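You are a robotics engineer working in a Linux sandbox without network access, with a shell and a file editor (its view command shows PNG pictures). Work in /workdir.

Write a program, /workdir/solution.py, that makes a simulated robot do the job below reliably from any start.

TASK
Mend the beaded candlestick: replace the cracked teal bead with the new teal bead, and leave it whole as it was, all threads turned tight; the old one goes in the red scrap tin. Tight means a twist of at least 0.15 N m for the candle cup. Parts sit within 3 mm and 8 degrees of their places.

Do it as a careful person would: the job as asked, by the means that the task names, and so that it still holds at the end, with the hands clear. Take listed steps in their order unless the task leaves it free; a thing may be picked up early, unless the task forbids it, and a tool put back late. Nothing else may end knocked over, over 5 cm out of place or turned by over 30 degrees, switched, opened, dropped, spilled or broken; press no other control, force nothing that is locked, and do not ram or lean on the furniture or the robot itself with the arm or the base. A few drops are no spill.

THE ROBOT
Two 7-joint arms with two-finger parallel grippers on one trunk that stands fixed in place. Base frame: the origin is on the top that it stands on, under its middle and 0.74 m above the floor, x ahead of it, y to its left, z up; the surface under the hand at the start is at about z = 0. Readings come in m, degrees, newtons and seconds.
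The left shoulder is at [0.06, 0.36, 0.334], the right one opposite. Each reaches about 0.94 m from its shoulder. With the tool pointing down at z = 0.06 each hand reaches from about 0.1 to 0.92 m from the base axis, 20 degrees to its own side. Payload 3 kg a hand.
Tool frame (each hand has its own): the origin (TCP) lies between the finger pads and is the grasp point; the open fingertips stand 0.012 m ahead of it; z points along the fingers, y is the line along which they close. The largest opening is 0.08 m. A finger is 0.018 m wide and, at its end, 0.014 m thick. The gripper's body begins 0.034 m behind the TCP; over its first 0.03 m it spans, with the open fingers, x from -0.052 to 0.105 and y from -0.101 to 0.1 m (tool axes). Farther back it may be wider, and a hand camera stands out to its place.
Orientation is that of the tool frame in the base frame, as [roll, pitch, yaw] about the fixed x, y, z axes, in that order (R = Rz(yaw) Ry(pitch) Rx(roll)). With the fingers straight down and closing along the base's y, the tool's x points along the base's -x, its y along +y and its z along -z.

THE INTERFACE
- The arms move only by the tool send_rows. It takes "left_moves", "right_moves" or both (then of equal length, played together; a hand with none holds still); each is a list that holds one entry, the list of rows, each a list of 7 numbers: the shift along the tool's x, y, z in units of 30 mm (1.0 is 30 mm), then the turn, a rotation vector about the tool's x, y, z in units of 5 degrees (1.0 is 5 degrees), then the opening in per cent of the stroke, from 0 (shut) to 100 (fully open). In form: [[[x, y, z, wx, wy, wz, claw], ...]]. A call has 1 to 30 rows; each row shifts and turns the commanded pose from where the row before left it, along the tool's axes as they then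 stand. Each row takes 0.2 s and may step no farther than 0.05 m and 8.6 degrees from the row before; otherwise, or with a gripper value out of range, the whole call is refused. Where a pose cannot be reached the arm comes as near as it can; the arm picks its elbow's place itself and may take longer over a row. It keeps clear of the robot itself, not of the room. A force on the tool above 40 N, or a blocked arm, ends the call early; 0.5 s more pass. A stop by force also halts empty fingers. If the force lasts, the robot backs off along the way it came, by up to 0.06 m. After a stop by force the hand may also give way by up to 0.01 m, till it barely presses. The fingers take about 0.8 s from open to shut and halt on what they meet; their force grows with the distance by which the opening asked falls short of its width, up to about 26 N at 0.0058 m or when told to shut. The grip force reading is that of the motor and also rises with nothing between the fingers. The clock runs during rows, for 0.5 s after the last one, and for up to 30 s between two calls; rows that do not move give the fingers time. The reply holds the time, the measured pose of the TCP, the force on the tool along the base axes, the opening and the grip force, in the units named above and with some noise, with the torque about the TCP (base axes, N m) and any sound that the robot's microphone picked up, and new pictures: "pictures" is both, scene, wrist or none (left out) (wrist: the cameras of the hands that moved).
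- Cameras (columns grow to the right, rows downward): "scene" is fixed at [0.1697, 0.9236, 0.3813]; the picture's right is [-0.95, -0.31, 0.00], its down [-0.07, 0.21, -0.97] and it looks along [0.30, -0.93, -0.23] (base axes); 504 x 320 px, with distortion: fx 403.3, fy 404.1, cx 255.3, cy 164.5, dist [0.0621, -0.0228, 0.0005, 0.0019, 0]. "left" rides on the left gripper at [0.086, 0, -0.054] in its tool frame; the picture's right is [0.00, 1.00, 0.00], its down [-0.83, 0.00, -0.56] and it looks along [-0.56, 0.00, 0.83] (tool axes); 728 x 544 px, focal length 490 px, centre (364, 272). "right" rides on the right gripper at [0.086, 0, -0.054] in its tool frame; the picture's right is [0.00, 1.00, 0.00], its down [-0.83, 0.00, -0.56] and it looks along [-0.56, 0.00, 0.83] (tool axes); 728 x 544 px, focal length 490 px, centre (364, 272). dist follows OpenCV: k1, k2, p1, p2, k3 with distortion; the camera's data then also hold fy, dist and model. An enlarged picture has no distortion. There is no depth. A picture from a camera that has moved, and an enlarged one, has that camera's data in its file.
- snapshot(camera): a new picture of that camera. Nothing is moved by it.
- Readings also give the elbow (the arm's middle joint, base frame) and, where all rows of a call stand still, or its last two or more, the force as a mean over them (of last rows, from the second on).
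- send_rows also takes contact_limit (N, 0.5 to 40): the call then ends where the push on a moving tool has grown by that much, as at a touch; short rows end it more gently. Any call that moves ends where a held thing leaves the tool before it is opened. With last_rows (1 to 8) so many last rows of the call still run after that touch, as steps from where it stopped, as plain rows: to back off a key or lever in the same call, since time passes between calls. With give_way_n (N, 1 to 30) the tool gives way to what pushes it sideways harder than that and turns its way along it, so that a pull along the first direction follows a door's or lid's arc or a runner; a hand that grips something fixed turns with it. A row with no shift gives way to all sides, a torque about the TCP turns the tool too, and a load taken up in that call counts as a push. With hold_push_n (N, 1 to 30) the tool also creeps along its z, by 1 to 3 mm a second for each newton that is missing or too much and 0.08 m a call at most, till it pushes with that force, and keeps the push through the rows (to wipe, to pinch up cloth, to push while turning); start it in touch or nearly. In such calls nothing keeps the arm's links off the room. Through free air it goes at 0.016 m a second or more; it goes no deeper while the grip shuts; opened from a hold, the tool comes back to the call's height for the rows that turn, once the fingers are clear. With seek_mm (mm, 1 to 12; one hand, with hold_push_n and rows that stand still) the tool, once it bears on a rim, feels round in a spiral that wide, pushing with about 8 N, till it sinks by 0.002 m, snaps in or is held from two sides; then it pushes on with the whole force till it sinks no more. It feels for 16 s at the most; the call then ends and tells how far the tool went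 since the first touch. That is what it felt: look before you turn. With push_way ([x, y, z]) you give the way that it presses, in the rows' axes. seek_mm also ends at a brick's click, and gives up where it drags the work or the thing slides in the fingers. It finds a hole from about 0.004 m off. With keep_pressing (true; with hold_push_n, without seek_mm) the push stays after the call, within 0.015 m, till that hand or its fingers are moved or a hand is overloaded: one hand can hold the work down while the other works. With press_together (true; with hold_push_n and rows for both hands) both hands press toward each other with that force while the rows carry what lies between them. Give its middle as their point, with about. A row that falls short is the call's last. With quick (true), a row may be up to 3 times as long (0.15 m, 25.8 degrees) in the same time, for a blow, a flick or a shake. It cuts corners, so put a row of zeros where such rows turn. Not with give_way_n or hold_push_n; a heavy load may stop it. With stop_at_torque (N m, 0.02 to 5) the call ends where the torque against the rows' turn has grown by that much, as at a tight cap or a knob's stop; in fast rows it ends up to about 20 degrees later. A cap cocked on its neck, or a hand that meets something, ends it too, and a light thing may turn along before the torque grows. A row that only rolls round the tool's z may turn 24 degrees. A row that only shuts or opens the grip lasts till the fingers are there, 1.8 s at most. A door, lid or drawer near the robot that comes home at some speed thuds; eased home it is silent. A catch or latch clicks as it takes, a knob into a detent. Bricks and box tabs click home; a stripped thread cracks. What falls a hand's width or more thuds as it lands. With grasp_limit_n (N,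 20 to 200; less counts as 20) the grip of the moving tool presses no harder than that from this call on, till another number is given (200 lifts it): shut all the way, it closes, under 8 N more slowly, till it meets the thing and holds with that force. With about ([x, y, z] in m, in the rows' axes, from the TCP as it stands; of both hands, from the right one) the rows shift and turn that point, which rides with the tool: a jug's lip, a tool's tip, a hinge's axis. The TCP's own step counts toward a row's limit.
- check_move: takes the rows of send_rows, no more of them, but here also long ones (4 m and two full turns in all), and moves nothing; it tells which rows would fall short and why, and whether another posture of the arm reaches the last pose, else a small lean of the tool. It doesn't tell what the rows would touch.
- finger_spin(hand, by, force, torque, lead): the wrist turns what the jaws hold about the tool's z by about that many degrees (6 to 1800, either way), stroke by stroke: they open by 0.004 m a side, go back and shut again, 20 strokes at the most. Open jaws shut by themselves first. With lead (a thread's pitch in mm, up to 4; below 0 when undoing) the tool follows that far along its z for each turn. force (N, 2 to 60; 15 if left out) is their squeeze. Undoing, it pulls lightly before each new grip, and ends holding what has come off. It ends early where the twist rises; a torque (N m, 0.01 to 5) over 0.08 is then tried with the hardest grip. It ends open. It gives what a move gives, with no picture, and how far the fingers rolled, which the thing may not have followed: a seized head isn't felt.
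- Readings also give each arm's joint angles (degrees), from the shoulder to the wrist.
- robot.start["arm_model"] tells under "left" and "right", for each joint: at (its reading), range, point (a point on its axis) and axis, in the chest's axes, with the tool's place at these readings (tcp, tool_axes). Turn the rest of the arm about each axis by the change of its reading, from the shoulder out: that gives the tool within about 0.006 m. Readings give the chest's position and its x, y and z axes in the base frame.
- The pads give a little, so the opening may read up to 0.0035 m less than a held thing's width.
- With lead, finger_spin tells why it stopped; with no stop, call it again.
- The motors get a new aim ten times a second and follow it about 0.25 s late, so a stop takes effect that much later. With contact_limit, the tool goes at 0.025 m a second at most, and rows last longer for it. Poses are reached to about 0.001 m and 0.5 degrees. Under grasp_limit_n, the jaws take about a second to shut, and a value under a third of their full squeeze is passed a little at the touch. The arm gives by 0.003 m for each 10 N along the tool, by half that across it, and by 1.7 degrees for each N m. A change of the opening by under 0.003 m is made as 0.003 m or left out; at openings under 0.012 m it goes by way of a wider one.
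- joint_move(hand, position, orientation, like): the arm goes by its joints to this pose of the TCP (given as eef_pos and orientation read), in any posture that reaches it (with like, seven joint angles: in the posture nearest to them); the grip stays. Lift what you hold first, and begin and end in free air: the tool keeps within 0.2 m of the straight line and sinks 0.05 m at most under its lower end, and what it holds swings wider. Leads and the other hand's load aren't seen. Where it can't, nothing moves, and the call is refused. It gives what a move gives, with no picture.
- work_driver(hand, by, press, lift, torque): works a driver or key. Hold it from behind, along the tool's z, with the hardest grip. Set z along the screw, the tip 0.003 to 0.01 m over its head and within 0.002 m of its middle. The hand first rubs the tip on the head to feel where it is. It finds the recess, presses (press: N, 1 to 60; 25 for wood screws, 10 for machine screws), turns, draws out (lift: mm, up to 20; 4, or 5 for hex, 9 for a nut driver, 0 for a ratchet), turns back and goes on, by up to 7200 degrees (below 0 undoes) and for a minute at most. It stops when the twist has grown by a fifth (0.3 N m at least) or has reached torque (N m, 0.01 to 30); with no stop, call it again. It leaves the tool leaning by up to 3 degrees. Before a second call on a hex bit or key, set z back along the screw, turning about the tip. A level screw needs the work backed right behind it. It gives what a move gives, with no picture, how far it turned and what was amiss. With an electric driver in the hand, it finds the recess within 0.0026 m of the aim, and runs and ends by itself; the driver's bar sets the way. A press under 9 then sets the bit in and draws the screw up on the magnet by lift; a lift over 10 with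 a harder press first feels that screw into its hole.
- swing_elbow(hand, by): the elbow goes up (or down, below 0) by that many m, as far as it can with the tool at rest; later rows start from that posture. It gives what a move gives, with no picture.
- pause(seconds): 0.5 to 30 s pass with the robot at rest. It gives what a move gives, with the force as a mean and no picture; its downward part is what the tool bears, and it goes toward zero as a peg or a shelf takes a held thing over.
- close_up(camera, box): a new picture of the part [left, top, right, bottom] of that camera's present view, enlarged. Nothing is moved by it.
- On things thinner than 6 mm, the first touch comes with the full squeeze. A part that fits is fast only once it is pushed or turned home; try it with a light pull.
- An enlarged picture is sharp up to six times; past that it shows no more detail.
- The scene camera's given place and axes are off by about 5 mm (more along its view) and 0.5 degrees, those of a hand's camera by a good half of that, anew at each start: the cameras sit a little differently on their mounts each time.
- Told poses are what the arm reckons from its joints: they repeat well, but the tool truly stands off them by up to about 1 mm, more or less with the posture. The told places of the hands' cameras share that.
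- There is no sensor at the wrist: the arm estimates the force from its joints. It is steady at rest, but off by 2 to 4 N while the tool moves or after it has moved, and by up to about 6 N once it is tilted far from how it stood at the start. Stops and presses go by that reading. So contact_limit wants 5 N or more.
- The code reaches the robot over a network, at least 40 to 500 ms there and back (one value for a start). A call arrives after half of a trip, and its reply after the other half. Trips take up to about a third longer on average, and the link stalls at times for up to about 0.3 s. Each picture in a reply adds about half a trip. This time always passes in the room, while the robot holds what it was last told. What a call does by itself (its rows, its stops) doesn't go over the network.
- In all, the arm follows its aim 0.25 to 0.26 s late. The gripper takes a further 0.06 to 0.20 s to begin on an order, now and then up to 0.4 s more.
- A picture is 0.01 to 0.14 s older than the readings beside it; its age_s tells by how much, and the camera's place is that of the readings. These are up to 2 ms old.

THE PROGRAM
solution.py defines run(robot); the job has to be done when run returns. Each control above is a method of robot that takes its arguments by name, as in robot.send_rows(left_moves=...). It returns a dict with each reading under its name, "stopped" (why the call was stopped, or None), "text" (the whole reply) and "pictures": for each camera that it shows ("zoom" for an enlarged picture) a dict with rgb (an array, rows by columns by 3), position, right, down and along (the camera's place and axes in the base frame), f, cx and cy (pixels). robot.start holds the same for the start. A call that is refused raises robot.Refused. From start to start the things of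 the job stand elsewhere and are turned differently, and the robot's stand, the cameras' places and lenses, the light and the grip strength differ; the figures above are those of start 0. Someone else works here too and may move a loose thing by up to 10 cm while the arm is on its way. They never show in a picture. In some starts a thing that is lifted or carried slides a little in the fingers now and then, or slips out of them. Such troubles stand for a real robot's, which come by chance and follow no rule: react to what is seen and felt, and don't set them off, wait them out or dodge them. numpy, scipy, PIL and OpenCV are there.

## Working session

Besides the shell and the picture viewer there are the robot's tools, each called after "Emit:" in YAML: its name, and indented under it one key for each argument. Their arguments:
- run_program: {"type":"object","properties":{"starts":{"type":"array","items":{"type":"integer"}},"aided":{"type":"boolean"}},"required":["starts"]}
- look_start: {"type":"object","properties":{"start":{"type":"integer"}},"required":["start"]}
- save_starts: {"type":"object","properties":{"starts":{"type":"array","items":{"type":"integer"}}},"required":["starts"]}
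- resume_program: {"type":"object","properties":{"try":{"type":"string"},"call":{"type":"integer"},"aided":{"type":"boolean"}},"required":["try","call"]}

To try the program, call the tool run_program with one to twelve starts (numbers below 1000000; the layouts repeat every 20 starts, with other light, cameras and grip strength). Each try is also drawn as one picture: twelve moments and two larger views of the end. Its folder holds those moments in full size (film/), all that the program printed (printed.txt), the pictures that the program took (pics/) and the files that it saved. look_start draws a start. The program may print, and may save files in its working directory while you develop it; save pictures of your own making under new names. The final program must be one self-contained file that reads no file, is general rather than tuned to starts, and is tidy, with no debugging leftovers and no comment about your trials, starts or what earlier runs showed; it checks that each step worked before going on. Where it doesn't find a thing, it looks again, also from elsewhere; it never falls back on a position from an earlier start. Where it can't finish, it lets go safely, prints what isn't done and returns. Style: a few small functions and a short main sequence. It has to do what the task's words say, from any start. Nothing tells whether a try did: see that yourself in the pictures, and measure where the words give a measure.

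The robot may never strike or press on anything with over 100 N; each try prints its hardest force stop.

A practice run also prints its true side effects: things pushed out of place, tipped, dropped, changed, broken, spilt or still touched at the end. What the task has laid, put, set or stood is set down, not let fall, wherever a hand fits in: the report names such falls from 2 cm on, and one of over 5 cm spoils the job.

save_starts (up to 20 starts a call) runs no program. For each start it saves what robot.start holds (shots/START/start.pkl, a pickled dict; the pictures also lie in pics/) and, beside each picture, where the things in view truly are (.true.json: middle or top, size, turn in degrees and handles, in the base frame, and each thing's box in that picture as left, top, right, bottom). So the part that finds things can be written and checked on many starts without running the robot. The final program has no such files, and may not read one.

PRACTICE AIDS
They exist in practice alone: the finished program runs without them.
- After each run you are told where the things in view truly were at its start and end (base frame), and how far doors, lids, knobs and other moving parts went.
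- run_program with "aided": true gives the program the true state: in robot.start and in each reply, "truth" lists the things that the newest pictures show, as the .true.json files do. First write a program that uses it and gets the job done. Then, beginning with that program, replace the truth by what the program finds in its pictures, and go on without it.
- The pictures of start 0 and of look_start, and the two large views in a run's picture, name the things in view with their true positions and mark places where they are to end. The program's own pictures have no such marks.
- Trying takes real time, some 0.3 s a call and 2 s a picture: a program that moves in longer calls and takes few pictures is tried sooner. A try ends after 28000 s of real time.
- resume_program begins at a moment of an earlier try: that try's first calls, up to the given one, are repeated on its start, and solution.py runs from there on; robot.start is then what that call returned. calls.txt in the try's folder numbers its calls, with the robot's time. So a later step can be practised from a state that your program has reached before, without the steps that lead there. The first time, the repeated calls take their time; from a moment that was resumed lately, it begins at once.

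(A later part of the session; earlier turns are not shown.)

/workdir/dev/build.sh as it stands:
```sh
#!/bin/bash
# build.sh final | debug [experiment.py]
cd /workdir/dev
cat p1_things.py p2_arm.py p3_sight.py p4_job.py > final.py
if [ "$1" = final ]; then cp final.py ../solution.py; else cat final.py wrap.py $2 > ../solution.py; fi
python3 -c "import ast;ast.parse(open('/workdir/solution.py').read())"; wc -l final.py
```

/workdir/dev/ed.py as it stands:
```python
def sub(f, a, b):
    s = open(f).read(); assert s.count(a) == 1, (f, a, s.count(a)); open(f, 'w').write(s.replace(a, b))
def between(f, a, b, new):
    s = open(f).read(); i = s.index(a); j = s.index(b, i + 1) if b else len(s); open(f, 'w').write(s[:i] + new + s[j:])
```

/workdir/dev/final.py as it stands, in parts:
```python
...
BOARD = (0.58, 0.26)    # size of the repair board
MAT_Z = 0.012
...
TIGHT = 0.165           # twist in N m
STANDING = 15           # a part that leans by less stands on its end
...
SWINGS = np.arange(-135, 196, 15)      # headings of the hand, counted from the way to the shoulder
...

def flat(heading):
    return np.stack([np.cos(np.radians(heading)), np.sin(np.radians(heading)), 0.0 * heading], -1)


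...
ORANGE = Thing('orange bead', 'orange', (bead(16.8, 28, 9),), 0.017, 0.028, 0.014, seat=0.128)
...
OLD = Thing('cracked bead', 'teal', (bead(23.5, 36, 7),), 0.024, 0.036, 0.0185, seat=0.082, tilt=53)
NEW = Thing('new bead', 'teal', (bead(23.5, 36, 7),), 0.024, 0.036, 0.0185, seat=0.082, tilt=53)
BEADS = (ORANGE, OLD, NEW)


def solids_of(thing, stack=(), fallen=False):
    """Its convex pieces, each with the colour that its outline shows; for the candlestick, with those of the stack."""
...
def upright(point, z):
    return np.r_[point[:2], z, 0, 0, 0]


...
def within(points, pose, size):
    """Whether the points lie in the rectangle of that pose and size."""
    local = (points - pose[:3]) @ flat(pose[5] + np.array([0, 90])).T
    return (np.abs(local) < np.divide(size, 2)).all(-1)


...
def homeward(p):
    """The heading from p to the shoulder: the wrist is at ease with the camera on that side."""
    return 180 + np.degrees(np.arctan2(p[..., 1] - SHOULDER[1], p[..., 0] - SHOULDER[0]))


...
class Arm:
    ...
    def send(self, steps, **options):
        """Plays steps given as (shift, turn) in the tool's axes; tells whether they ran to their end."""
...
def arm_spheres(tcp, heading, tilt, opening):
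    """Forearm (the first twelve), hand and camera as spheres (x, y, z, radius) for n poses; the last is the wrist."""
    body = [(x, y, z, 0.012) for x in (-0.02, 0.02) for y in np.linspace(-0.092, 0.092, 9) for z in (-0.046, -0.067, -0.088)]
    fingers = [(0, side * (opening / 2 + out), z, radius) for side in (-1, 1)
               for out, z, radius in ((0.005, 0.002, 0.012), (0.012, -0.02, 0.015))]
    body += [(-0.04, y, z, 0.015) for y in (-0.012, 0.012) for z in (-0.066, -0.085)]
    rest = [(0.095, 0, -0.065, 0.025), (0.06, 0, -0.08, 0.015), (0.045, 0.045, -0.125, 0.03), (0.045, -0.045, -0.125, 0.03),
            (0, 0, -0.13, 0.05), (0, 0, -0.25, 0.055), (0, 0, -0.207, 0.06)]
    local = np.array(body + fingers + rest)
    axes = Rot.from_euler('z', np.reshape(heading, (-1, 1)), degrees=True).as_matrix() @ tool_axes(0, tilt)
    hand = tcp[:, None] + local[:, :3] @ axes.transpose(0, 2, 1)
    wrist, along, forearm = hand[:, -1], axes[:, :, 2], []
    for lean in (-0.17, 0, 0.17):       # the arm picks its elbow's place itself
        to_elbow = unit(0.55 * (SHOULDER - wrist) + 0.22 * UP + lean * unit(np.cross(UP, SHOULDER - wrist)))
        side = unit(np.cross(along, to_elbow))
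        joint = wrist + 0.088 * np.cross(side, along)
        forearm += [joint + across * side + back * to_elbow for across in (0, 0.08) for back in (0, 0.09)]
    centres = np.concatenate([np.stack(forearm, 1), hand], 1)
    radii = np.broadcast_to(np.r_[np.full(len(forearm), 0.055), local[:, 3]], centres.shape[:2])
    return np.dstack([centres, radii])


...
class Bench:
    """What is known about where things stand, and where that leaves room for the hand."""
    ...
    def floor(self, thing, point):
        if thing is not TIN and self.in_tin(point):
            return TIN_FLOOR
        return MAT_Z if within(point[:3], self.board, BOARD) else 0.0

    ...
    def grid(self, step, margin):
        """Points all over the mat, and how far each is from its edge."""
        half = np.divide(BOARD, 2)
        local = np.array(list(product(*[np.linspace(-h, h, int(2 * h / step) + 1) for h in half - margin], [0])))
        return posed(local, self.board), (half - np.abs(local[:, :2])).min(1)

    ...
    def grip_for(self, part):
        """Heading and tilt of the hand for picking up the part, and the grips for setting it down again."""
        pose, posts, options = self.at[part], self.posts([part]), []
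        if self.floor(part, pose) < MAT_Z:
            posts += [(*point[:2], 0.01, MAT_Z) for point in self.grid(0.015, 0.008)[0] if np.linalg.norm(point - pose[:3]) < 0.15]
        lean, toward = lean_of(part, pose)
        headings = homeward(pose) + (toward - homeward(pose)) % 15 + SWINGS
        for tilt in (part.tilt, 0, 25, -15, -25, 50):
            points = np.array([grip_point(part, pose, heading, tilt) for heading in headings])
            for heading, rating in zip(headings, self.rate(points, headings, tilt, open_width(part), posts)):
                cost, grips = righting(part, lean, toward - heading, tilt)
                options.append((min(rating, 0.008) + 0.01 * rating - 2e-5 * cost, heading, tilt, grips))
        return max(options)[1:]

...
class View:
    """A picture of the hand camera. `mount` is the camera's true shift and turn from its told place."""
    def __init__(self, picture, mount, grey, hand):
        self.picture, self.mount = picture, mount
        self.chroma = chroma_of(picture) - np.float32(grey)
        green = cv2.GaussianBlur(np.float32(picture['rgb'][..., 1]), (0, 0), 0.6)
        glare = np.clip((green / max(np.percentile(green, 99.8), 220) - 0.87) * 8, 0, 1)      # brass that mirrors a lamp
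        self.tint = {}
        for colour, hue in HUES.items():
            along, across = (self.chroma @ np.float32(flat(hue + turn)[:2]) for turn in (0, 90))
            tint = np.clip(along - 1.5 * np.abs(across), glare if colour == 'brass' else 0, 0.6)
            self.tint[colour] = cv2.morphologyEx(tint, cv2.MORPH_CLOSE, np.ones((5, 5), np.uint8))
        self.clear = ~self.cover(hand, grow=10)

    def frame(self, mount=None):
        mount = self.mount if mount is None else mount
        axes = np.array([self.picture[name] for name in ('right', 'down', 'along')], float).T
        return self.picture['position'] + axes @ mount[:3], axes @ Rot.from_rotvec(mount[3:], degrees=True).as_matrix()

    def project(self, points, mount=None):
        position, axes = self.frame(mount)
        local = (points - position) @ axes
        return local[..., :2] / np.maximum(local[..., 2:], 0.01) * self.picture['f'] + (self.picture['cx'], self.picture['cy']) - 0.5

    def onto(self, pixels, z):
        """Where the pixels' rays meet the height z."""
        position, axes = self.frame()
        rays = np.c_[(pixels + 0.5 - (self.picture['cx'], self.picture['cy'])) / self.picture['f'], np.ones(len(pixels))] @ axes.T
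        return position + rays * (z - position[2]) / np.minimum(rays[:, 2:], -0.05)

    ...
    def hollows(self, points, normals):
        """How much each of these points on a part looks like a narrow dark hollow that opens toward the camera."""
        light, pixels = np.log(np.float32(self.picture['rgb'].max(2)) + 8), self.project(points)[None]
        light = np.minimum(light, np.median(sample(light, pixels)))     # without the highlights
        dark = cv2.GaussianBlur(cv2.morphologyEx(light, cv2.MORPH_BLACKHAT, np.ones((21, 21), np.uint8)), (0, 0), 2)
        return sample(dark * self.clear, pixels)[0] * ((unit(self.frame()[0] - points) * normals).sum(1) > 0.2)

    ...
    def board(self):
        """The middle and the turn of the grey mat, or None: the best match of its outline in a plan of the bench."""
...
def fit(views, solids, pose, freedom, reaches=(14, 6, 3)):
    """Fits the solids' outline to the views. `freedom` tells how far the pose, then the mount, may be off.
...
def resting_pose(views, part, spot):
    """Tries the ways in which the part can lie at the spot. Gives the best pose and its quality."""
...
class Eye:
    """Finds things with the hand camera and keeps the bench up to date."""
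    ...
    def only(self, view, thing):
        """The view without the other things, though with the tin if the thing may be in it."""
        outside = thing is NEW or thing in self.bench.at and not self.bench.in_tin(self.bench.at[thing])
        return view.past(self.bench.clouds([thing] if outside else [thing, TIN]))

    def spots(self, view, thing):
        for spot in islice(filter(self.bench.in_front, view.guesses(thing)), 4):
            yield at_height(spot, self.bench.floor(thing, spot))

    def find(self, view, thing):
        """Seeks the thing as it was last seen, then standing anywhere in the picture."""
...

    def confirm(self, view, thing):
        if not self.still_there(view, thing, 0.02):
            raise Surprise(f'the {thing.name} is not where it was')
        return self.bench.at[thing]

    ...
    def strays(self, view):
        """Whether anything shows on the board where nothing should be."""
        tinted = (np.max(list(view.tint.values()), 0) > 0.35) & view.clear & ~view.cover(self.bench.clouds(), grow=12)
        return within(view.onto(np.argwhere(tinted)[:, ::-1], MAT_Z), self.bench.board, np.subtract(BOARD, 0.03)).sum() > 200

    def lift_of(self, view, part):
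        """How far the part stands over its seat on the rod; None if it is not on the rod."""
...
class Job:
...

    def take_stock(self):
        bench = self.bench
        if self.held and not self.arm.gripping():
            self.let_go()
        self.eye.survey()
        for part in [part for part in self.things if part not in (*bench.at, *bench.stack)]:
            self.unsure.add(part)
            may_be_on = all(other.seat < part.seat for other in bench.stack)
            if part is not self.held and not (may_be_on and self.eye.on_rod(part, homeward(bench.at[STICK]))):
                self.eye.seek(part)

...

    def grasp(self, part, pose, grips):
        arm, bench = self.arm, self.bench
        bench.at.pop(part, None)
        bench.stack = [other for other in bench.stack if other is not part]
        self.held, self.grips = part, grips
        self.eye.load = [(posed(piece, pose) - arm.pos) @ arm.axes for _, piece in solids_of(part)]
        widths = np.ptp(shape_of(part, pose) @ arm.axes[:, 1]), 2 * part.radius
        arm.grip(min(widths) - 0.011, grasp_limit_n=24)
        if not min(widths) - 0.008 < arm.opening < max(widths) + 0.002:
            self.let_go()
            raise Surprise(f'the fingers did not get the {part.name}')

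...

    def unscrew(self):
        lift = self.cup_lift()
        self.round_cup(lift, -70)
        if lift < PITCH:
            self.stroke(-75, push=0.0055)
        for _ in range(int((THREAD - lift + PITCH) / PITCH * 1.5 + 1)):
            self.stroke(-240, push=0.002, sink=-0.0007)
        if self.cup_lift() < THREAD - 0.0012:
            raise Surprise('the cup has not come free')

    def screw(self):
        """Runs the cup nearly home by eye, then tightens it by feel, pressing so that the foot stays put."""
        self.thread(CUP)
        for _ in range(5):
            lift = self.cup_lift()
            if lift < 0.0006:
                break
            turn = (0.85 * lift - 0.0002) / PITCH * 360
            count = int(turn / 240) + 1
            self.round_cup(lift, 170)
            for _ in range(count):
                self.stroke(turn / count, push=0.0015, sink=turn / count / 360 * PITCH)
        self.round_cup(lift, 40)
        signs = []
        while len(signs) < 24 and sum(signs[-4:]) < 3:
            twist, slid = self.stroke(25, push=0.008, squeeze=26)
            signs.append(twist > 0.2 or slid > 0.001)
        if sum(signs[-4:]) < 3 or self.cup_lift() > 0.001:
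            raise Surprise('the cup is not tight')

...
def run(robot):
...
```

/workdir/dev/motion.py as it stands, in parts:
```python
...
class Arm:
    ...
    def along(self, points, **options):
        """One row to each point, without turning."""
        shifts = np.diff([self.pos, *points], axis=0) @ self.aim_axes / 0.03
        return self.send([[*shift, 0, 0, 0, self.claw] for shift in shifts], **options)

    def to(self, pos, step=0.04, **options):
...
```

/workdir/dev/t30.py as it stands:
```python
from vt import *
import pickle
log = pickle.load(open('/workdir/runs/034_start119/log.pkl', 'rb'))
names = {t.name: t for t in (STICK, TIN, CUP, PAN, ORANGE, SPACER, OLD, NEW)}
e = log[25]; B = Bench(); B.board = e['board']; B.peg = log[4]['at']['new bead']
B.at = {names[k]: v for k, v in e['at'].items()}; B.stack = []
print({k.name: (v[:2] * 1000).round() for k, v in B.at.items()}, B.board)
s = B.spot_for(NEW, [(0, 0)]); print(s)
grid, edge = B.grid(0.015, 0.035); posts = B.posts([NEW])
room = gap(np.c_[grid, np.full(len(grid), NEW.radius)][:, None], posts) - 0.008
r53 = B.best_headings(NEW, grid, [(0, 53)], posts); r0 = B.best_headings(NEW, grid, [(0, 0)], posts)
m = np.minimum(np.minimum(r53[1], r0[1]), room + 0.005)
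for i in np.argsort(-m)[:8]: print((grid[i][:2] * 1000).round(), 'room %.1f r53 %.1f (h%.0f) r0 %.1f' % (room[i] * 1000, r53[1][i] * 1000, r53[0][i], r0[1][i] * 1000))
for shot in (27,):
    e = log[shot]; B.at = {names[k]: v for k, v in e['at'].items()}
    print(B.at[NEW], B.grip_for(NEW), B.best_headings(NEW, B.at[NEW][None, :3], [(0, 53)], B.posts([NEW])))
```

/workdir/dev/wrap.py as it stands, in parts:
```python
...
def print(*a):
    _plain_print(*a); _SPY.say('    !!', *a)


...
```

```bash
cd /workdir/dev; python3 - <<'EOF'
from ed import *
sub('p2_arm.py', "        headings = homeward(pose) + (toward - homeward(pose)) % 15 + SWINGS\n",
 "        headings = homeward(pose) + SWINGS\n        if lean >= STANDING:\n            headings += (toward - homeward(pose)) % 15      # so that one of them lies along the part\n")
EOF
./build.sh final; python3 t30.py | tail -1; awk 'length>120 {print FNR": "length": "$0}' final.py; python3 -m pyflakes final.py 2>&1 | head
```

```text
1089 final.py
[0.32386385 0.36120567 0.012      0.         0.         0.        ] (np.float64(129.90419997031458), 53, [(0, 53)]) (array([129.90419997]), array([0.00608384]))
212: 123:         return self.send([(shift, (0, 0, 0)) for shift in np.diff([self.pos, *points], axis=0) @ self.aim_axes], **options)
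283: 125:     body = [(x, y, z, 0.012) for x in (-0.02, 0.02) for y in np.linspace(-0.092, 0.092, 9) for z in (-0.046, -0.067, -0.088)]
287: 124:     rest = [(0.095, 0, -0.065, 0.025), (0.06, 0, -0.08, 0.015), (0.045, 0.045, -0.125, 0.03), (0.045, -0.045, -0.125, 0.03),
419: 131:             posts += [(*point[:2], 0.01, MAT_Z) for point in self.grid(0.015, 0.008)[0] if np.linalg.norm(point - pose[:3]) < 0.15]
486: 121:         glare = np.clip((green / max(np.percentile(green, 99.8), 220) - 0.87) * 8, 0, 1)      # brass that mirrors a lamp
502: 133:         return local[..., :2] / np.maximum(local[..., 2:], 0.01) * self.picture['f'] + (self.picture['cx'], self.picture['cy']) - 0.5
507: 130:         rays = np.c_[(pixels + 0.5 - (self.picture['cx'], self.picture['cy'])) / self.picture['f'], np.ones(len(pixels))] @ axes.T
526: 121:         Gives the outline's points, their outward normals, the edge pixels, and how many points were in sight and in all.
536: 121:             points = np.stack([np.interp(np.linspace(0, run[-1], 90, endpoint=False), run, c) for c in cloud[hull].T], 1)
547: 123:             offset = steps[best] + 0.25 * (np.clip((across - across[:, -1:]) / np.maximum(depth, 0.01), 0, 1).sum(1) - 0.5)
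567: 126:         core, inner, outer = (sample(tinted, self.project(spots[:, None] + ring * size)).mean(1) for size in (0.35, 0.8, 1.3))
581: 136:             outer, edge, inner = (within(around, np.r_[np.zeros(5), turn], np.subtract(BOARD, less)) for less in (-0.018, 0.012, 0.042))
585: 128:                 best = match.max(), np.r_[corner + step * np.r_[np.unravel_index(np.argmax(match), match.shape), 0], 0, 0, turn]
628: 121:         ways = np.array([(lean, toward) for lean in range(0, 91, 3) for toward in np.arange(0, 360, 200 / (lean + 0.1))])
630: 122:         dark = sum(view.hollows(middle + end * (part.height / 2 - 0.002), end) for view in views for end in (axes, -axes))
731: 126:             pose, quality = resting_pose(views, part, min(near, key=lambda guess: np.linalg.norm(guess - np.median(near, 0))))
750: 125:         return within(view.onto(np.argwhere(tinted)[:, ::-1], MAT_Z), self.bench.board, np.subtract(BOARD, 0.03)).sum() > 200
756: 125:             return 0.0 if fit([view], solids_of(part), upright(stick, part.seat), (0.001, 0.001), (5, 3))[2] > 0.22 else None
python3.13: No module named pyflakes
```

```bash
cd /workdir/dev; mkdir -p old3; cp p[1-4]_*.py final.py old3/; python3 - <<'EOF'
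from ed import *
A, S, J = 'p2_arm.py', 'p3_sight.py', 'p4_job.py'
sub(A, "        return self.send([(shift, (0, 0, 0)) for shift in np.diff([self.pos, *points], axis=0) @ self.aim_axes], **options)\n",
 "        shifts = np.diff([self.pos, *points], axis=0) @ self.aim_axes\n        return self.send([(shift, (0, 0, 0)) for shift in shifts], **options)\n")
sub(A, "    body = [(x, y, z, 0.012) for x in (-0.02, 0.02) for y in np.linspace(-0.092, 0.092, 9) for z in (-0.046, -0.067, -0.088)]\n",
 "    body = list(product((-0.02, 0.02), np.linspace(-0.092, 0.092, 9), (-0.046, -0.067, -0.088), [0.012]))\n")
sub(A, "    body += [(-0.04, y, z, 0.015) for y in (-0.012, 0.012) for z in (-0.066, -0.085)]\n", "")
sub(A, "    fingers = [(0, side * (opening", "    body += product([-0.04], (-0.012, 0.012), (-0.066, -0.085), [0.015])\n    fingers = [(0, side * (opening")
sub(A, """    rest = [(0.095, 0, -0.065, 0.025), (0.06, 0, -0.08, 0.015), (0.045, 0.045, -0.125, 0.03), (0.045, -0.045, -0.125, 0.03),
            (0, 0, -0.13, 0.05), (0, 0, -0.25, 0.055), (0, 0, -0.207, 0.06)]
    local = np.array(body + fingers + rest)
""", """    camera = [(0.095, 0, -0.065, 0.025), (0.06, 0, -0.08, 0.015)]
    flange = [(0.045, 0.045, -0.125, 0.03), (0.045, -0.045, -0.125, 0.03), (0, 0, -0.13, 0.05)]
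    local = np.array(body + fingers + camera + flange + [(0, 0, -0.25, 0.055), (0, 0, -0.207, 0.06)])
""")
sub(A, """        if self.floor(part, pose) < MAT_Z:
            posts += [(*point[:2], 0.01, MAT_Z) for point in self.grid(0.015, 0.008)[0] if np.linalg.norm(point - pose[:3]) < 0.15]
""", """        if self.floor(part, pose) < MAT_Z:      # beside the board, the board itself is in the way
            mat = self.grid(0.015, 0.008)[0]
            posts += [(*point[:2], 0.01, MAT_Z) for point in mat if np.linalg.norm(point - pose[:3]) < 0.15]
""")
sub(S, "        self.picture, self.mount = picture, mount\n", "        self.picture, self.mount = picture, mount\n        self.focal, self.centre = picture['f'], np.array([picture['cx'], picture['cy']]) - 0.5\n")
sub(S, " * 8, 0, 1)      # brass that mirrors a lamp", " * 8, 0, 1)   # brass mirrors the lamps")
sub(S, " * self.picture['f'] + (self.picture['cx'], self.picture['cy']) - 0.5\n", " * self.focal + self.centre\n")
sub(S, "np.c_[(pixels + 0.5 - (self.picture['cx'], self.picture['cy'])) / self.picture['f'], np.ones(len(pixels))]", "np.c_[(pixels - self.centre) / self.focal, np.ones(len(pixels))]")
sub(S, "        Gives the outline's points, their outward normals, the edge pixels, and how many points were in sight and in all.", "        Gives the outline's points, their outward normals, the edge pixels, and the counts of points in sight and in all.")
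sub(S, "Gives the outline's points, their outward normals, the edge pixels, and the counts of points in sight and in all.", "Gives points of the outline, their normals, their edge pixels, and the counts of points in sight and in all.")
sub(S, "            points = np.stack([np.interp(np.linspace(0, run[-1], 90, endpoint=False), run, c) for c in cloud[hull].T], 1)\n",
 "            evenly = np.linspace(0, run[-1], 90, endpoint=False)\n            points = np.stack([np.interp(evenly, run, values) for values in cloud[hull].T], 1)\n")
sub(S, "            offset = steps[best] + 0.25 * (np.clip((across - across[:, -1:]) / np.maximum(depth, 0.01), 0, 1).sum(1) - 0.5)\n",
 "            inside = np.clip((across - across[:, -1:]) / np.maximum(depth, 0.01), 0, 1).sum(1)\n            offset = steps[best] + 0.25 * (inside - 0.5)\n")
sub(S, "self.project(spots[:, None] + ring * size)).mean(1) for size in (0.35, 0.8, 1.3))", "self.project(spots[:, None] + ring * size)).mean(1)\n                              for size in (0.35, 0.8, 1.3))")
sub(S, "np.subtract(BOARD, less)) for less in (-0.018, 0.012, 0.042))", "np.subtract(BOARD, less))\n                                  for less in (-0.018, 0.012, 0.042))")
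sub(S, "                best = match.max(), np.r_[corner + step * np.r_[np.unravel_index(np.argmax(match), match.shape), 0], 0, 0, turn]\n",
 "                cell = np.unravel_index(np.argmax(match), match.shape)\n                best = match.max(), np.r_[corner + step * np.r_[cell, 0], 0, 0, turn]\n")
sub(S, """        ways = np.array([(lean, toward) for lean in range(0, 91, 3) for toward in np.arange(0, 360, 200 / (lean + 0.1))])
""", """        ways = np.array([(by, way) for by in range(0, 91, 3) for way in np.arange(0, 360, 200 / (by + 0.1))])
""")
sub(S, "        dark = sum(view.hollows(middle + end * (part.height / 2 - 0.002), end) for view in views for end in (axes, -axes))\n",
 "        to_end = part.height / 2 - 0.002\n        dark = sum(view.hollows(middle + end * to_end, end) for view in views for end in (axes, -axes))\n")
sub(J, "            pose, quality = resting_pose(views, part, min(near, key=lambda guess: np.linalg.norm(guess - np.median(near, 0))))\n",
 "            likeliest = min(near, key=lambda guess: np.linalg.norm(guess - np.median(near, 0)))\n            pose, quality = resting_pose(views, part, likeliest)\n")
sub(J, "        return within(view.onto(np.argwhere(tinted)[:, ::-1], MAT_Z), self.bench.board, np.subtract(BOARD, 0.03)).sum() > 200\n",
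 "        points = view.onto(np.argwhere(tinted)[:, ::-1], MAT_Z)\n        return within(points, self.bench.board, np.subtract(BOARD, 0.03)).sum() > 200\n")
sub(J, "            return 0.0 if fit([view], solids_of(part), upright(stick, part.seat), (0.001, 0.001), (5, 3))[2] > 0.22 else None\n",
 "            quality = fit([view], solids_of(part), upright(stick, part.seat), (0.001, 0.001), (5, 3))[2]\n            return 0.0 if quality > 0.22 else None\n")
# docstrings
sub(J, "    def take_stock(self):\n", '    def take_stock(self):\n        """Looks over the bench again and seeks every part whose place is not known."""\n')
sub(J, "    def grasp(self, part, pose, grips):\n", '    def grasp(self, part, pose, grips):\n        """Shuts the fingers on the part and checks the width that they hold."""\n')
sub(J, "    def unscrew(self):\n", '    def unscrew(self):\n        """Breaks the cup loose and runs it up its thread, pressing so that the foot stays put."""\n')
sub(J, '"""Runs the cup nearly home by eye, then tightens it by feel, pressing so that the foot stays put."""', '"""Runs the cup nearly home by eye, then turns on till the twist is high or the fingers slide on it."""')
sub(J, "    def spots(self, view, thing):\n", '    def spots(self, view, thing):\n        """The likeliest places of the thing in the view."""\n')
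sub(J, "    def confirm(self, view, thing):\n", '    def confirm(self, view, thing):\n        """The thing\'s exact pose, if it still stands where it did."""\n')
sub(S, "    def frame(self, mount=None):\n", '    def frame(self, mount=None):\n        """The camera\'s true place and axes."""\n')
sub('p1_things.py', "def flat(heading):\n", 'def flat(heading):\n    """The level unit vector toward the heading."""\n')
EOF
./build.sh final; awk 'length>120 {print FNR": "length": "$0}' final.py; grep -n "TIGHT" final.py; python3 - <<'EOF'
import ast, re
src = open('/workdir/dev/final.py').read(); t = ast.parse(src)
names = [n.name for n in ast.walk(t) if isinstance(n, (ast.FunctionDef, ast.ClassDef))] + [x.id for n in t.body if isinstance(n, ast.Assign) for x in n.targets]
names += [a.asname or a.name for n in t.body if isinstance(n, (ast.Import, ast.ImportFrom)) for a in n.names]
print([n for n in set(names) if len(re.findall(r'\b%s\b' % n, src)) < 2])
EOF
```

```text
1108 final.py
24:TIGHT = 0.165           # twist in N m
['BEADS', 'TIGHT']
```

```bash
cd /workdir/dev; python3 - <<'EOF'
from ed import *
sub('p1_things.py', "TIGHT = 0.165           # twist in N m\n", "TIGHT = 0.2             # twist in N m, with a margin over the 0.15 that is asked\n")
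sub('p1_things.py', "BEADS = (ORANGE, OLD, NEW)\n", "")
sub('p4_job.py', "twist > 0.2 or slid", "twist > TIGHT or slid")
EOF
./build.sh final; cat > t31.py <<'EOF'
import importlib.util, pickle, sys, numpy as np, cv2
def load(p, n):
    s = importlib.util.spec_from_file_location(n, p); m = importlib.util.module_from_spec(s); sys.modules[n] = m; s.loader.exec_module(m); return m
log = pickle.load(open('/workdir/runs/034_start119/log.pkl', 'rb'))
outs = []
for M in (load('old3/final.py', 'a'), load('final.py', 'b')):
    names = {t.name: t for t in (M.STICK, M.TIN, M.CUP, M.PAN, M.ORANGE, M.SPACER, M.OLD, M.NEW)}
    def view(e):
        p = dict(e['pic']); p['rgb'] = cv2.imdecode(p.pop('png'), 1)[..., ::-1]
        return M.View(p, e['mount'], e['grey'] if e['grey'] is not None else log[1]['grey'], [])
    o = [view(log[0]).board(), M.arm_spheres(np.array([[.3, .1, .05]]), 200, 30, 0.06).ravel()]
    B = M.Bench(); e = log[31]; B.board = e['board']; B.at = {names[k]: v for k, v in e['at'].items()}; B.stack = []
    E = M.Eye(None, None, B)
    vs = [E.only(view(log[i]), M.NEW) for i in (31, 32, 33)]
    o.append(np.hstack(M.resting_pose(vs, M.NEW, np.array([0.263, 0.377, 0.012]))))
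    o.append([E.find(view(log[4]), M.STICK), E.strays(view(log[31])), *B.at[M.STICK], E.lift_of(view(log[5]), M.CUP) or 0, E.lift_of(view(log[5]), M.PAN) or 0])
    B.at[M.ORANGE] = np.r_[0.13, 0.1, 0, 0, 0, 0]; g = B.grip_for(M.ORANGE); o.append([g[0], g[1]])
    outs.append(o)
for a, b in zip(*outs): print(np.abs(np.array(a, float) - np.array(b, float)).max())
EOF
python3 t31.py; cmp final.py ../solution.py && echo same
```

```text
1107 final.py
0.0
0.0
0.0
0.0
0.0
same
```

Emit:
run_program:
  starts: [200,201,202,203,204,205,206,207,208,209]
  aided: false

```text
start 200: the program ran to its end; ended at 1088 s after 569 calls; force stops 0; side effects: none; picture: runs/038_start200/film.png
truly, at the start (base frame, m): candlestick foot middle [0.336, 0.146, 0.093], turned -118.0 degrees; brass spacer middle [0.336, 0.146, 0.041], turned -118.0 degrees; large white bead middle [0.336, 0.146, 0.064], turned -118.0 degrees; new teal bead middle [0.32, 0.331, 0.03], turned -97.0 degrees; brass spacer middle [0.336, 0.146, 0.123], turned -118.0 degrees; large orange bead middle [0.336, 0.146, 0.142], turned -118.0 degrees; drip pan middle [0.336, 0.146, 0.161], turned -118.0 degrees; candle cup middle [0.336, 0.146, 0.183], turned -118.0 degrees; cracked teal bead middle [0.336, 0.146, 0.1], turned -118.0 degrees; candlestick leaflet middle [0.618, 0.148, 0.133], turned -91.0 degrees; red scrap tin middle [0.336, -0.053, 0.026], turned -97.0 degrees; repair board middle [0.321, 0.16, 0.012], turned -97.0 degrees
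truly, at the end (base frame, m): candlestick foot middle [0.33, 0.147, 0.093], turned -138.0 degrees; brass spacer middle [0.33, 0.147, 0.041], turned -139.0 degrees; large white bead middle [0.33, 0.147, 0.064], turned -139.0 degrees; new teal bead middle [0.33, 0.147, 0.1], turned 7.0 degrees; brass spacer middle [0.33, 0.147, 0.123], turned -139.0 degrees; large orange bead middle [0.33, 0.147, 0.142], turned -139.0 degrees; drip pan middle [0.33, 0.147, 0.161], turned -112.0 degrees; candle cup middle [0.33, 0.147, 0.183], turned -81.0 degrees; cracked teal bead middle [0.335, -0.053, 0.037], turned 140.0 degrees; scrap tin top [0.336, -0.053, 0.016], turned -97.0 degrees
Looking again: the drip pan is not where it was.
Looking again: the drip pan is not where it was.
The candlestick is mended.

start 201: the program ran to its end; ended at 704 s after 306 calls; force stops 0; side effects: none; picture: runs/038_start201/film.png
truly, at the start (base frame, m): candlestick foot middle [0.323, -0.018, 0.093], turned -113.0 degrees; brass spacer middle [0.323, -0.018, 0.041], turned -113.0 degrees; large white bead middle [0.323, -0.018, 0.064], turned -113.0 degrees; new teal bead middle [0.317, 0.182, 0.03], turned -92.0 degrees; brass spacer middle [0.323, -0.018, 0.123], turned -113.0 degrees; large orange bead middle [0.323, -0.018, 0.142], turned -113.0 degrees; drip pan middle [0.323, -0.018, 0.161], turned -113.0 degrees; candle cup middle [0.323, -0.018, 0.183], turned -113.0 degrees; cracked teal bead middle [0.323, -0.018, 0.1], turned -113.0 degrees; scrap tin top [0.364, -0.2, 0.016], turned -92.0 degrees; candlestick leaflet middle [0.593, 0.015, 0.133], turned -87.0 degrees; red scrap tin middle [0.364, -0.2, 0.026], turned -92.0 degrees
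truly, at the end (base frame, m): candlestick foot middle [0.322, -0.017, 0.093], turned -110.0 degrees; brass spacer middle [0.322, -0.017, 0.041], turned -110.0 degrees; large white bead middle [0.322, -0.017, 0.064], turned -110.0 degrees; new teal bead middle [0.322, -0.017, 0.1], turned 117.0 degrees; brass spacer middle [0.253, 0.04, 0.017], turned -34.0 degrees; large orange bead middle [0.368, 0.142, 0.026], turned -29.0 degrees; drip pan middle [0.387, 0.232, 0.018], turned -101.0 degrees; candle cup middle [0.433, 0.139, 0.031], turned 146.0 degrees; cracked teal bead middle [0.365, -0.2, 0.037], turned -175.0 degrees; scrap tin top [0.364, -0.2, 0.016], turned -92.0 degrees
Looking again: the new bead did not come to its seat.
Stopped: row 1 steps farther than a row can; nothing moved. Not done: put on the brass spacer, put on the orange bead, put on the drip pan, screw the cup on tight

start 202: the program ran to its end; ended at 1092 s after 482 calls; force stops 0; side effects: none; picture: runs/038_start202/film.png
truly, at the start (base frame, m): candlestick foot middle [0.272, 0.123, 0.093], turned -88.0 degrees; brass spacer middle [0.272, 0.123, 0.041], turned -88.0 degrees; large white bead middle [0.272, 0.123, 0.064], turned -88.0 degrees; new teal bead middle [0.329, 0.249, 0.03], turned -97.0 degrees; brass spacer middle [0.272, 0.123, 0.123], turned -88.0 degrees; large orange bead middle [0.272, 0.123, 0.142], turned -88.0 degrees; drip pan middle [0.272, 0.123, 0.161], turned -88.0 degrees; candle cup middle [0.272, 0.123, 0.183], turned -88.0 degrees; cracked teal bead middle [0.272, 0.123, 0.1], turned -88.0 degrees; candlestick leaflet middle [0.619, 0.052, 0.133], turned -88.0 degrees
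truly, at the end (base frame, m): candlestick foot middle [0.275, 0.123, 0.093], turned -83.0 degrees; brass spacer middle [0.275, 0.123, 0.041], turned -83.0 degrees; large white bead middle [0.275, 0.123, 0.064], turned -83.0 degrees; new teal bead middle [0.275, 0.123, 0.1], turned 27.0 degrees; brass spacer middle [0.275, 0.123, 0.123], turned -83.0 degrees; large orange bead middle [0.275, 0.123, 0.142], turned -83.0 degrees; drip pan middle [0.275, 0.123, 0.161], turned -81.0 degrees; candle cup middle [0.275, 0.123, 0.183], turned 17.0 degrees; cracked teal bead middle [0.346, -0.134, 0.037], turned -173.0 degrees; scrap tin top [0.345, -0.135, 0.016], turned -97.0 degrees
The candlestick is mended.

start 203: the program ran to its end; ended at 1167 s after 592 calls; force stops 0; side effects: none; picture: runs/038_start203/film.png
truly, at the start (base frame, m): candlestick foot middle [0.289, 0.11, 0.093], turned -86.0 degrees; brass spacer middle [0.289, 0.11, 0.041], turned -86.0 degrees; large white bead middle [0.289, 0.11, 0.064], turned -86.0 degrees; new teal bead middle [0.322, 0.226, 0.03], turned -87.0 degrees; brass spacer middle [0.289, 0.11, 0.123], turned -86.0 degrees; large orange bead middle [0.289, 0.11, 0.142], turned -86.0 degrees; drip pan middle [0.289, 0.11, 0.161], turned -86.0 degrees; candle cup middle [0.289, 0.11, 0.183], turned -86.0 degrees; cracked teal bead middle [0.289, 0.11, 0.1], turned -86.0 degrees; scrap tin top [0.383, -0.02, 0.016], turned -33.0 degrees; candlestick leaflet middle [0.622, 0.062, 0.133], turned -90.0 degrees; red scrap tin middle [0.383, -0.02, 0.026], turned -33.0 degrees; repair board middle [0.35, 0.057, 0.012], turned -87.0 degrees
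truly, at the end (base frame, m): candlestick foot middle [0.291, 0.108, 0.093], turned -91.0 degrees; brass spacer middle [0.291, 0.108, 0.041], turned -91.0 degrees; large white bead middle [0.291, 0.108, 0.064], turned -91.0 degrees; new teal bead middle [0.291, 0.108, 0.1], turned -5.0 degrees; brass spacer middle [0.291, 0.108, 0.123], turned -94.0 degrees; large orange bead middle [0.291, 0.108, 0.142], turned 113.0 degrees; drip pan middle [0.291, 0.108, 0.161], turned -92.0 degrees; candle cup middle [0.291, 0.108, 0.183], turned 148.0 degrees; cracked teal bead middle [0.383, -0.02, 0.037], turned -106.0 degrees; scrap tin top [0.383, -0.02, 0.016], turned -33.0 degrees
Looking again: the part slipped from the fingers.
Looking again: the part slipped from the fingers.
The candlestick is mended.

start 204: the program ran to its end; ended at 1046 s after 540 calls; force stops 0; side effects: none; picture: runs/038_start204/film.png
truly, at the start (base frame, m): candlestick foot middle [0.405, 0.243, 0.093], turned -77.0 degrees; brass spacer middle [0.405, 0.243, 0.041], turned -77.0 degrees; large white bead middle [0.405, 0.243, 0.064], turned -77.0 degrees; new teal bead middle [0.331, 0.335, 0.03], turned -94.0 degrees; brass spacer middle [0.405, 0.243, 0.123], turned -77.0 degrees; large orange bead middle [0.405, 0.243, 0.142], turned -77.0 degrees; drip pan middle [0.405, 0.243, 0.161], turned -77.0 degrees; candle cup middle [0.405, 0.243, 0.183], turned -77.0 degrees; cracked teal bead middle [0.405, 0.243, 0.1], turned -77.0 degrees; candlestick leaflet middle [0.609, 0.173, 0.133], turned -89.0 degrees; red scrap tin middle [0.349, 0.102, 0.026], turned -111.0 degrees
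truly, at the end (base frame, m): candlestick foot middle [0.407, 0.244, 0.093], turned -84.0 degrees; brass spacer middle [0.407, 0.244, 0.041], turned -85.0 degrees; large white bead middle [0.406, 0.244, 0.064], turned -85.0 degrees; new teal bead middle [0.407, 0.244, 0.1], turned -100.0 degrees; brass spacer middle [0.407, 0.244, 0.123], turned -85.0 degrees; large orange bead middle [0.406, 0.244, 0.142], turned -86.0 degrees; drip pan middle [0.407, 0.244, 0.161], turned -82.0 degrees; candle cup middle [0.407, 0.244, 0.183], turned 44.0 degrees; cracked teal bead middle [0.35, 0.102, 0.037], turned -108.0 degrees; scrap tin top [0.349, 0.102, 0.016], turned -111.0 degrees
The candlestick is mended.

start 205: the program ran to its end; ended at 937 s after 490 calls; force stops 0; side effects: none; picture: runs/038_start205/film.png
truly, at the start (base frame, m): candlestick foot middle [0.263, 0.116, 0.093], turned -88.0 degrees; brass spacer middle [0.263, 0.116, 0.041], turned -88.0 degrees; large white bead middle [0.263, 0.116, 0.064], turned -88.0 degrees; new teal bead middle [0.284, 0.265, 0.03], turned -91.0 degrees; brass spacer middle [0.263, 0.116, 0.123], turned -88.0 degrees; large orange bead middle [0.263, 0.116, 0.142], turned -88.0 degrees; drip pan middle [0.263, 0.116, 0.161], turned -88.0 degrees; candle cup middle [0.263, 0.116, 0.183], turned -88.0 degrees; cracked teal bead middle [0.263, 0.116, 0.1], turned -88.0 degrees; candlestick leaflet middle [0.552, 0.127, 0.133], turned -90.0 degrees; red scrap tin middle [0.337, -0.116, 0.026], turned -91.0 degrees; repair board middle [0.301, 0.095, 0.012], turned -91.0 degrees
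truly, at the end (base frame, m): candlestick foot middle [0.266, 0.119, 0.093], turned -90.0 degrees; brass spacer middle [0.266, 0.119, 0.041], turned -90.0 degrees; large white bead middle [0.266, 0.119, 0.064], turned -90.0 degrees; new teal bead middle [0.267, 0.119, 0.1], turned 7.0 degrees; brass spacer middle [0.267, 0.119, 0.123], turned -90.0 degrees; large orange bead middle [0.267, 0.119, 0.142], turned -90.0 degrees; drip pan middle [0.267, 0.119, 0.161], turned -75.0 degrees; candle cup middle [0.266, 0.119, 0.183], turned 141.0 degrees; cracked teal bead middle [0.338, -0.114, 0.037], turned -168.0 degrees; scrap tin top [0.338, -0.115, 0.016], turned -91.0 degrees
The candlestick is mended.

start 206: the program ran to its end; ended at 1108 s after 576 calls; force stops 0; side effects: none; picture: runs/038_start206/film.png
truly, at the start (base frame, m): candlestick foot middle [0.267, 0.227, 0.093], turned -108.0 degrees; brass spacer middle [0.267, 0.227, 0.041], turned -108.0 degrees; large white bead middle [0.267, 0.227, 0.064], turned -108.0 degrees; new teal bead middle [0.289, 0.352, 0.03], turned -94.0 degrees; brass spacer middle [0.267, 0.227, 0.123], turned -108.0 degrees; drip pan middle [0.267, 0.227, 0.161], turned -108.0 degrees; candle cup middle [0.267, 0.227, 0.183], turned -108.0 degrees; cracked teal bead middle [0.267, 0.227, 0.1], turned -108.0 degrees; scrap tin top [0.325, -0.031, 0.016], turned -94.0 degrees; candlestick leaflet middle [0.568, 0.18, 0.133], turned -88.0 degrees
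truly, at the end (base frame, m): candlestick foot middle [0.268, 0.226, 0.093], turned -117.0 degrees; large white bead middle [0.268, 0.226, 0.064], turned -118.0 degrees; new teal bead middle [0.267, 0.225, 0.1], turned -121.0 degrees; drip pan middle [0.268, 0.226, 0.161], turned -118.0 degrees; candle cup middle [0.268, 0.226, 0.183], turned 12.0 degrees; cracked teal bead middle [0.325, -0.03, 0.037], turned -118.0 degrees; scrap tin top [0.326, -0.03, 0.016], turned -94.0 degrees
Looking again: something is in the way of the hand.
Looking again: something is in the way of the hand.
The candlestick is mended.

start 207: the program ran to its end; ended at 1126 s after 549 calls; force stops 0; side effects: none; picture: runs/038_start207/film.png
truly, at the start (base frame, m): candlestick foot middle [0.39, 0.168, 0.093], turned -104.0 degrees; brass spacer middle [0.39, 0.168, 0.041], turned -104.0 degrees; large white bead middle [0.39, 0.168, 0.064], turned -104.0 degrees; new teal bead middle [0.332, 0.296, 0.03], turned -91.0 degrees; brass spacer middle [0.39, 0.168, 0.123], turned -104.0 degrees; large orange bead middle [0.39, 0.168, 0.142], turned -104.0 degrees; drip pan middle [0.39, 0.168, 0.161], turned -104.0 degrees; candle cup middle [0.39, 0.168, 0.183], turned -104.0 degrees; cracked teal bead middle [0.39, 0.168, 0.1], turned -104.0 degrees; candlestick leaflet middle [0.603, 0.082, 0.133], turned -90.0 degrees; red scrap tin middle [0.383, -0.085, 0.026], turned -91.0 degrees
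truly, at the end (base frame, m): candlestick foot middle [0.388, 0.163, 0.093], turned -111.0 degrees; brass spacer middle [0.388, 0.162, 0.041], turned -111.0 degrees; large white bead middle [0.387, 0.162, 0.064], turned -111.0 degrees; new teal bead middle [0.388, 0.162, 0.1], turned 53.0 degrees; brass spacer middle [0.388, 0.162, 0.123], turned -107.0 degrees; large orange bead middle [0.388, 0.162, 0.142], turned -111.0 degrees; drip pan middle [0.388, 0.162, 0.161], turned -44.0 degrees; candle cup middle [0.388, 0.163, 0.183], turned -31.0 degrees; cracked teal bead middle [0.382, -0.084, 0.037], turned 136.0 degrees; scrap tin top [0.383, -0.085, 0.016], turned -91.0 degrees
Looking again: the fingers did not get the drip pan.
The candlestick is mended.

start 208: the program ran to its end; ended at 1304 s after 570 calls; force stops 0; side effects: none; picture: runs/038_start208/film.png
truly, at the start (base frame, m): candlestick foot middle [0.331, 0.184, 0.093], turned -133.0 degrees; brass spacer middle [0.331, 0.184, 0.041], turned -133.0 degrees; large white bead middle [0.331, 0.184, 0.064], turned -133.0 degrees; new teal bead middle [0.338, 0.278, 0.03], turned -89.0 degrees; brass spacer middle [0.331, 0.184, 0.123], turned -133.0 degrees; large orange bead middle [0.331, 0.184, 0.142], turned -133.0 degrees; drip pan middle [0.331, 0.184, 0.161], turned -133.0 degrees; candle cup middle [0.331, 0.184, 0.183], turned -133.0 degrees; cracked teal bead middle [0.331, 0.184, 0.1], turned -133.0 degrees; candlestick leaflet middle [0.617, 0.056, 0.133], turned -90.0 degrees
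truly, at the end (base frame, m): candlestick foot middle [0.327, 0.184, 0.093], turned -143.0 degrees; brass spacer middle [0.327, 0.184, 0.041], turned -144.0 degrees; large white bead middle [0.327, 0.184, 0.064], turned -144.0 degrees; new teal bead middle [0.328, 0.185, 0.1], turned 119.0 degrees; brass spacer middle [0.328, 0.185, 0.123], turned -142.0 degrees; large orange bead middle [0.328, 0.185, 0.142], turned -169.0 degrees; drip pan middle [0.328, 0.184, 0.161], turned -144.0 degrees; candle cup middle [0.327, 0.184, 0.183], turned 95.0 degrees; cracked teal bead middle [0.338, 0.037, 0.037], turned 29.0 degrees; scrap tin top [0.339, 0.035, 0.016], turned -139.0 degrees
Looking again: the orange bead is not where it was.
The candlestick is mended.

start 209: the program ran to its end; ended at 983 s after 507 calls; force stops 0; side effects: none; picture: runs/038_start209/film.png
truly, at the start (base frame, m): candlestick foot middle [0.285, 0.184, 0.093], turned -90.0 degrees; brass spacer middle [0.285, 0.184, 0.041], turned -90.0 degrees; large white bead middle [0.285, 0.184, 0.064], turned -90.0 degrees; new teal bead middle [0.319, 0.268, 0.03], turned -87.0 degrees; brass spacer middle [0.285, 0.184, 0.123], turned -90.0 degrees; large orange bead middle [0.285, 0.184, 0.142], turned -90.0 degrees; drip pan middle [0.285, 0.184, 0.161], turned -90.0 degrees; candle cup middle [0.285, 0.184, 0.183], turned -90.0 degrees; cracked teal bead middle [0.285, 0.184, 0.1], turned -90.0 degrees; scrap tin top [0.391, 0.022, 0.016], turned 141.0 degrees; candlestick leaflet middle [0.617, 0.111, 0.133], turned -88.0 degrees; red scrap tin middle [0.391, 0.022, 0.026], turned 141.0 degrees
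truly, at the end (base frame, m): candlestick foot middle [0.288, 0.185, 0.093], turned -94.0 degrees; brass spacer middle [0.288, 0.185, 0.041], turned -94.0 degrees; large white bead middle [0.288, 0.185, 0.064], turned -94.0 degrees; new teal bead middle [0.287, 0.185, 0.1], turned -91.0 degrees; brass spacer middle [0.287, 0.185, 0.123], turned -92.0 degrees; large orange bead middle [0.287, 0.185, 0.142], turned -93.0 degrees; drip pan middle [0.288, 0.185, 0.161], turned -93.0 degrees; candle cup middle [0.288, 0.185, 0.183], turned 142.0 degrees; cracked teal bead middle [0.39, 0.022, 0.037], turned -57.0 degrees; scrap tin top [0.391, 0.022, 0.016], turned 141.0 degrees
The candlestick is mended.
```

```bash
cd /workdir/runs/038_start201; ls; cat printed.txt; tail -50 calls.txt | cut -c1-160 | tr '\n' ';'; ls pics | tail -12
```

```text
calls.txt
film
film.png
pics
printed.txt
solution.py
Looking again: the new bead did not come to its seat.
Stopped: row 1 steps farther than a row can; nothing moved. Not done: put on the brass spacer, put on the orange bead, put on the drip pan, screw the cup on tight
256 581.9 s send_rows;257 583.4 s send_rows;258 583.7 s snapshot;259 586.1 s send_rows;260 587.6 s send_rows;261 590.7 s send_rows;262 592.1 s send_rows;263 594.0 s send_rows;264 596.1 s send_rows;265 598.8 s send_rows;266 604.2 s send_rows;267 604.6 s snapshot;268 607.8 s send_rows;269 610.3 s send_rows;270 611.8 s send_rows;271 614.9 s send_rows;272 623.8 s send_rows;273 627.8 s send_rows;274 629.0 s send_rows;275 631.4 s send_rows;276 634.5 s send_rows;277 634.8 s snapshot;278 638.1 s send_rows;279 638.4 s snapshot;280 641.5 s send_rows;281 648.3 s send_rows;282 649.8 s send_rows;283 651.3 s send_rows;284 651.6 s snapshot;285 654.9 s send_rows;286 656.3 s send_rows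;287 658.4 s send_rows;288 659.9 s send_rows;289 661.7 s send_rows;290 663.8 s send_rows;291 666.4 s send_rows;292 669.5 s send_rows;293 669.9 s snapshot;294 674.2 s send_rows;295 674.5 s snapshot;296 677.6 s send_rows;297 684.5 s send_rows;298 687.1 s send_rows;299 688.6 s send_rows;300 692.1 s send_rows;301 693.5 s send_rows;302 695.4 s send_rows;303 695.7 s snapshot;304 698.6 s send_rows;305 703.9 s send_rows;325_right.json
325_right.png
327_right.json
327_right.png
332_right.json
332_right.png
342_right.json
342_right.png
345_right.json
345_right.png
354_right.json
354_right.png
```

View /workdir/runs/038_start201/film.png

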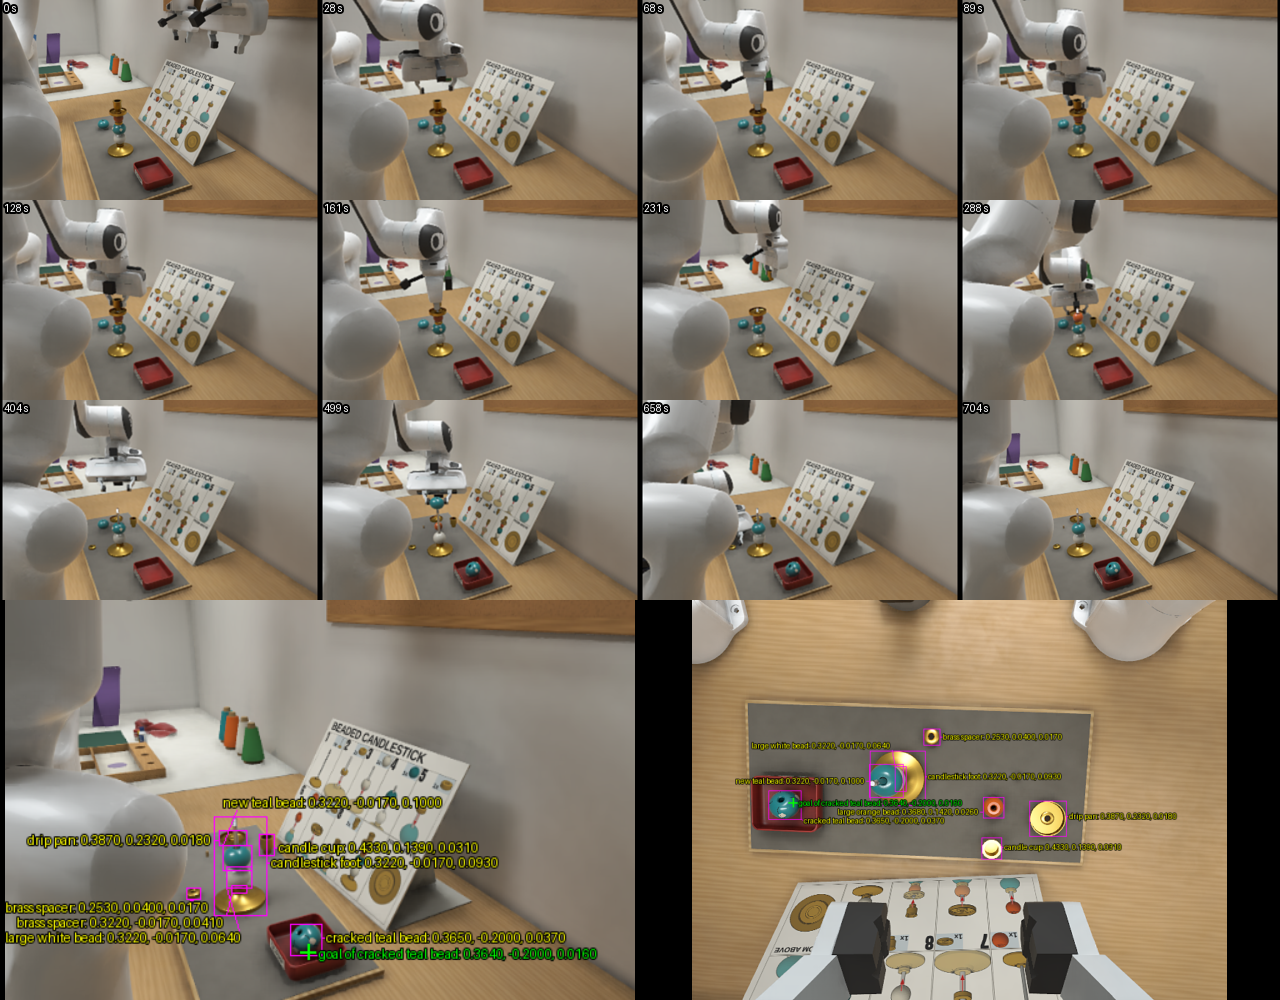

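```bash
cd /workdir/dev; ./build.sh debug
```

```text
1107 final.py
```

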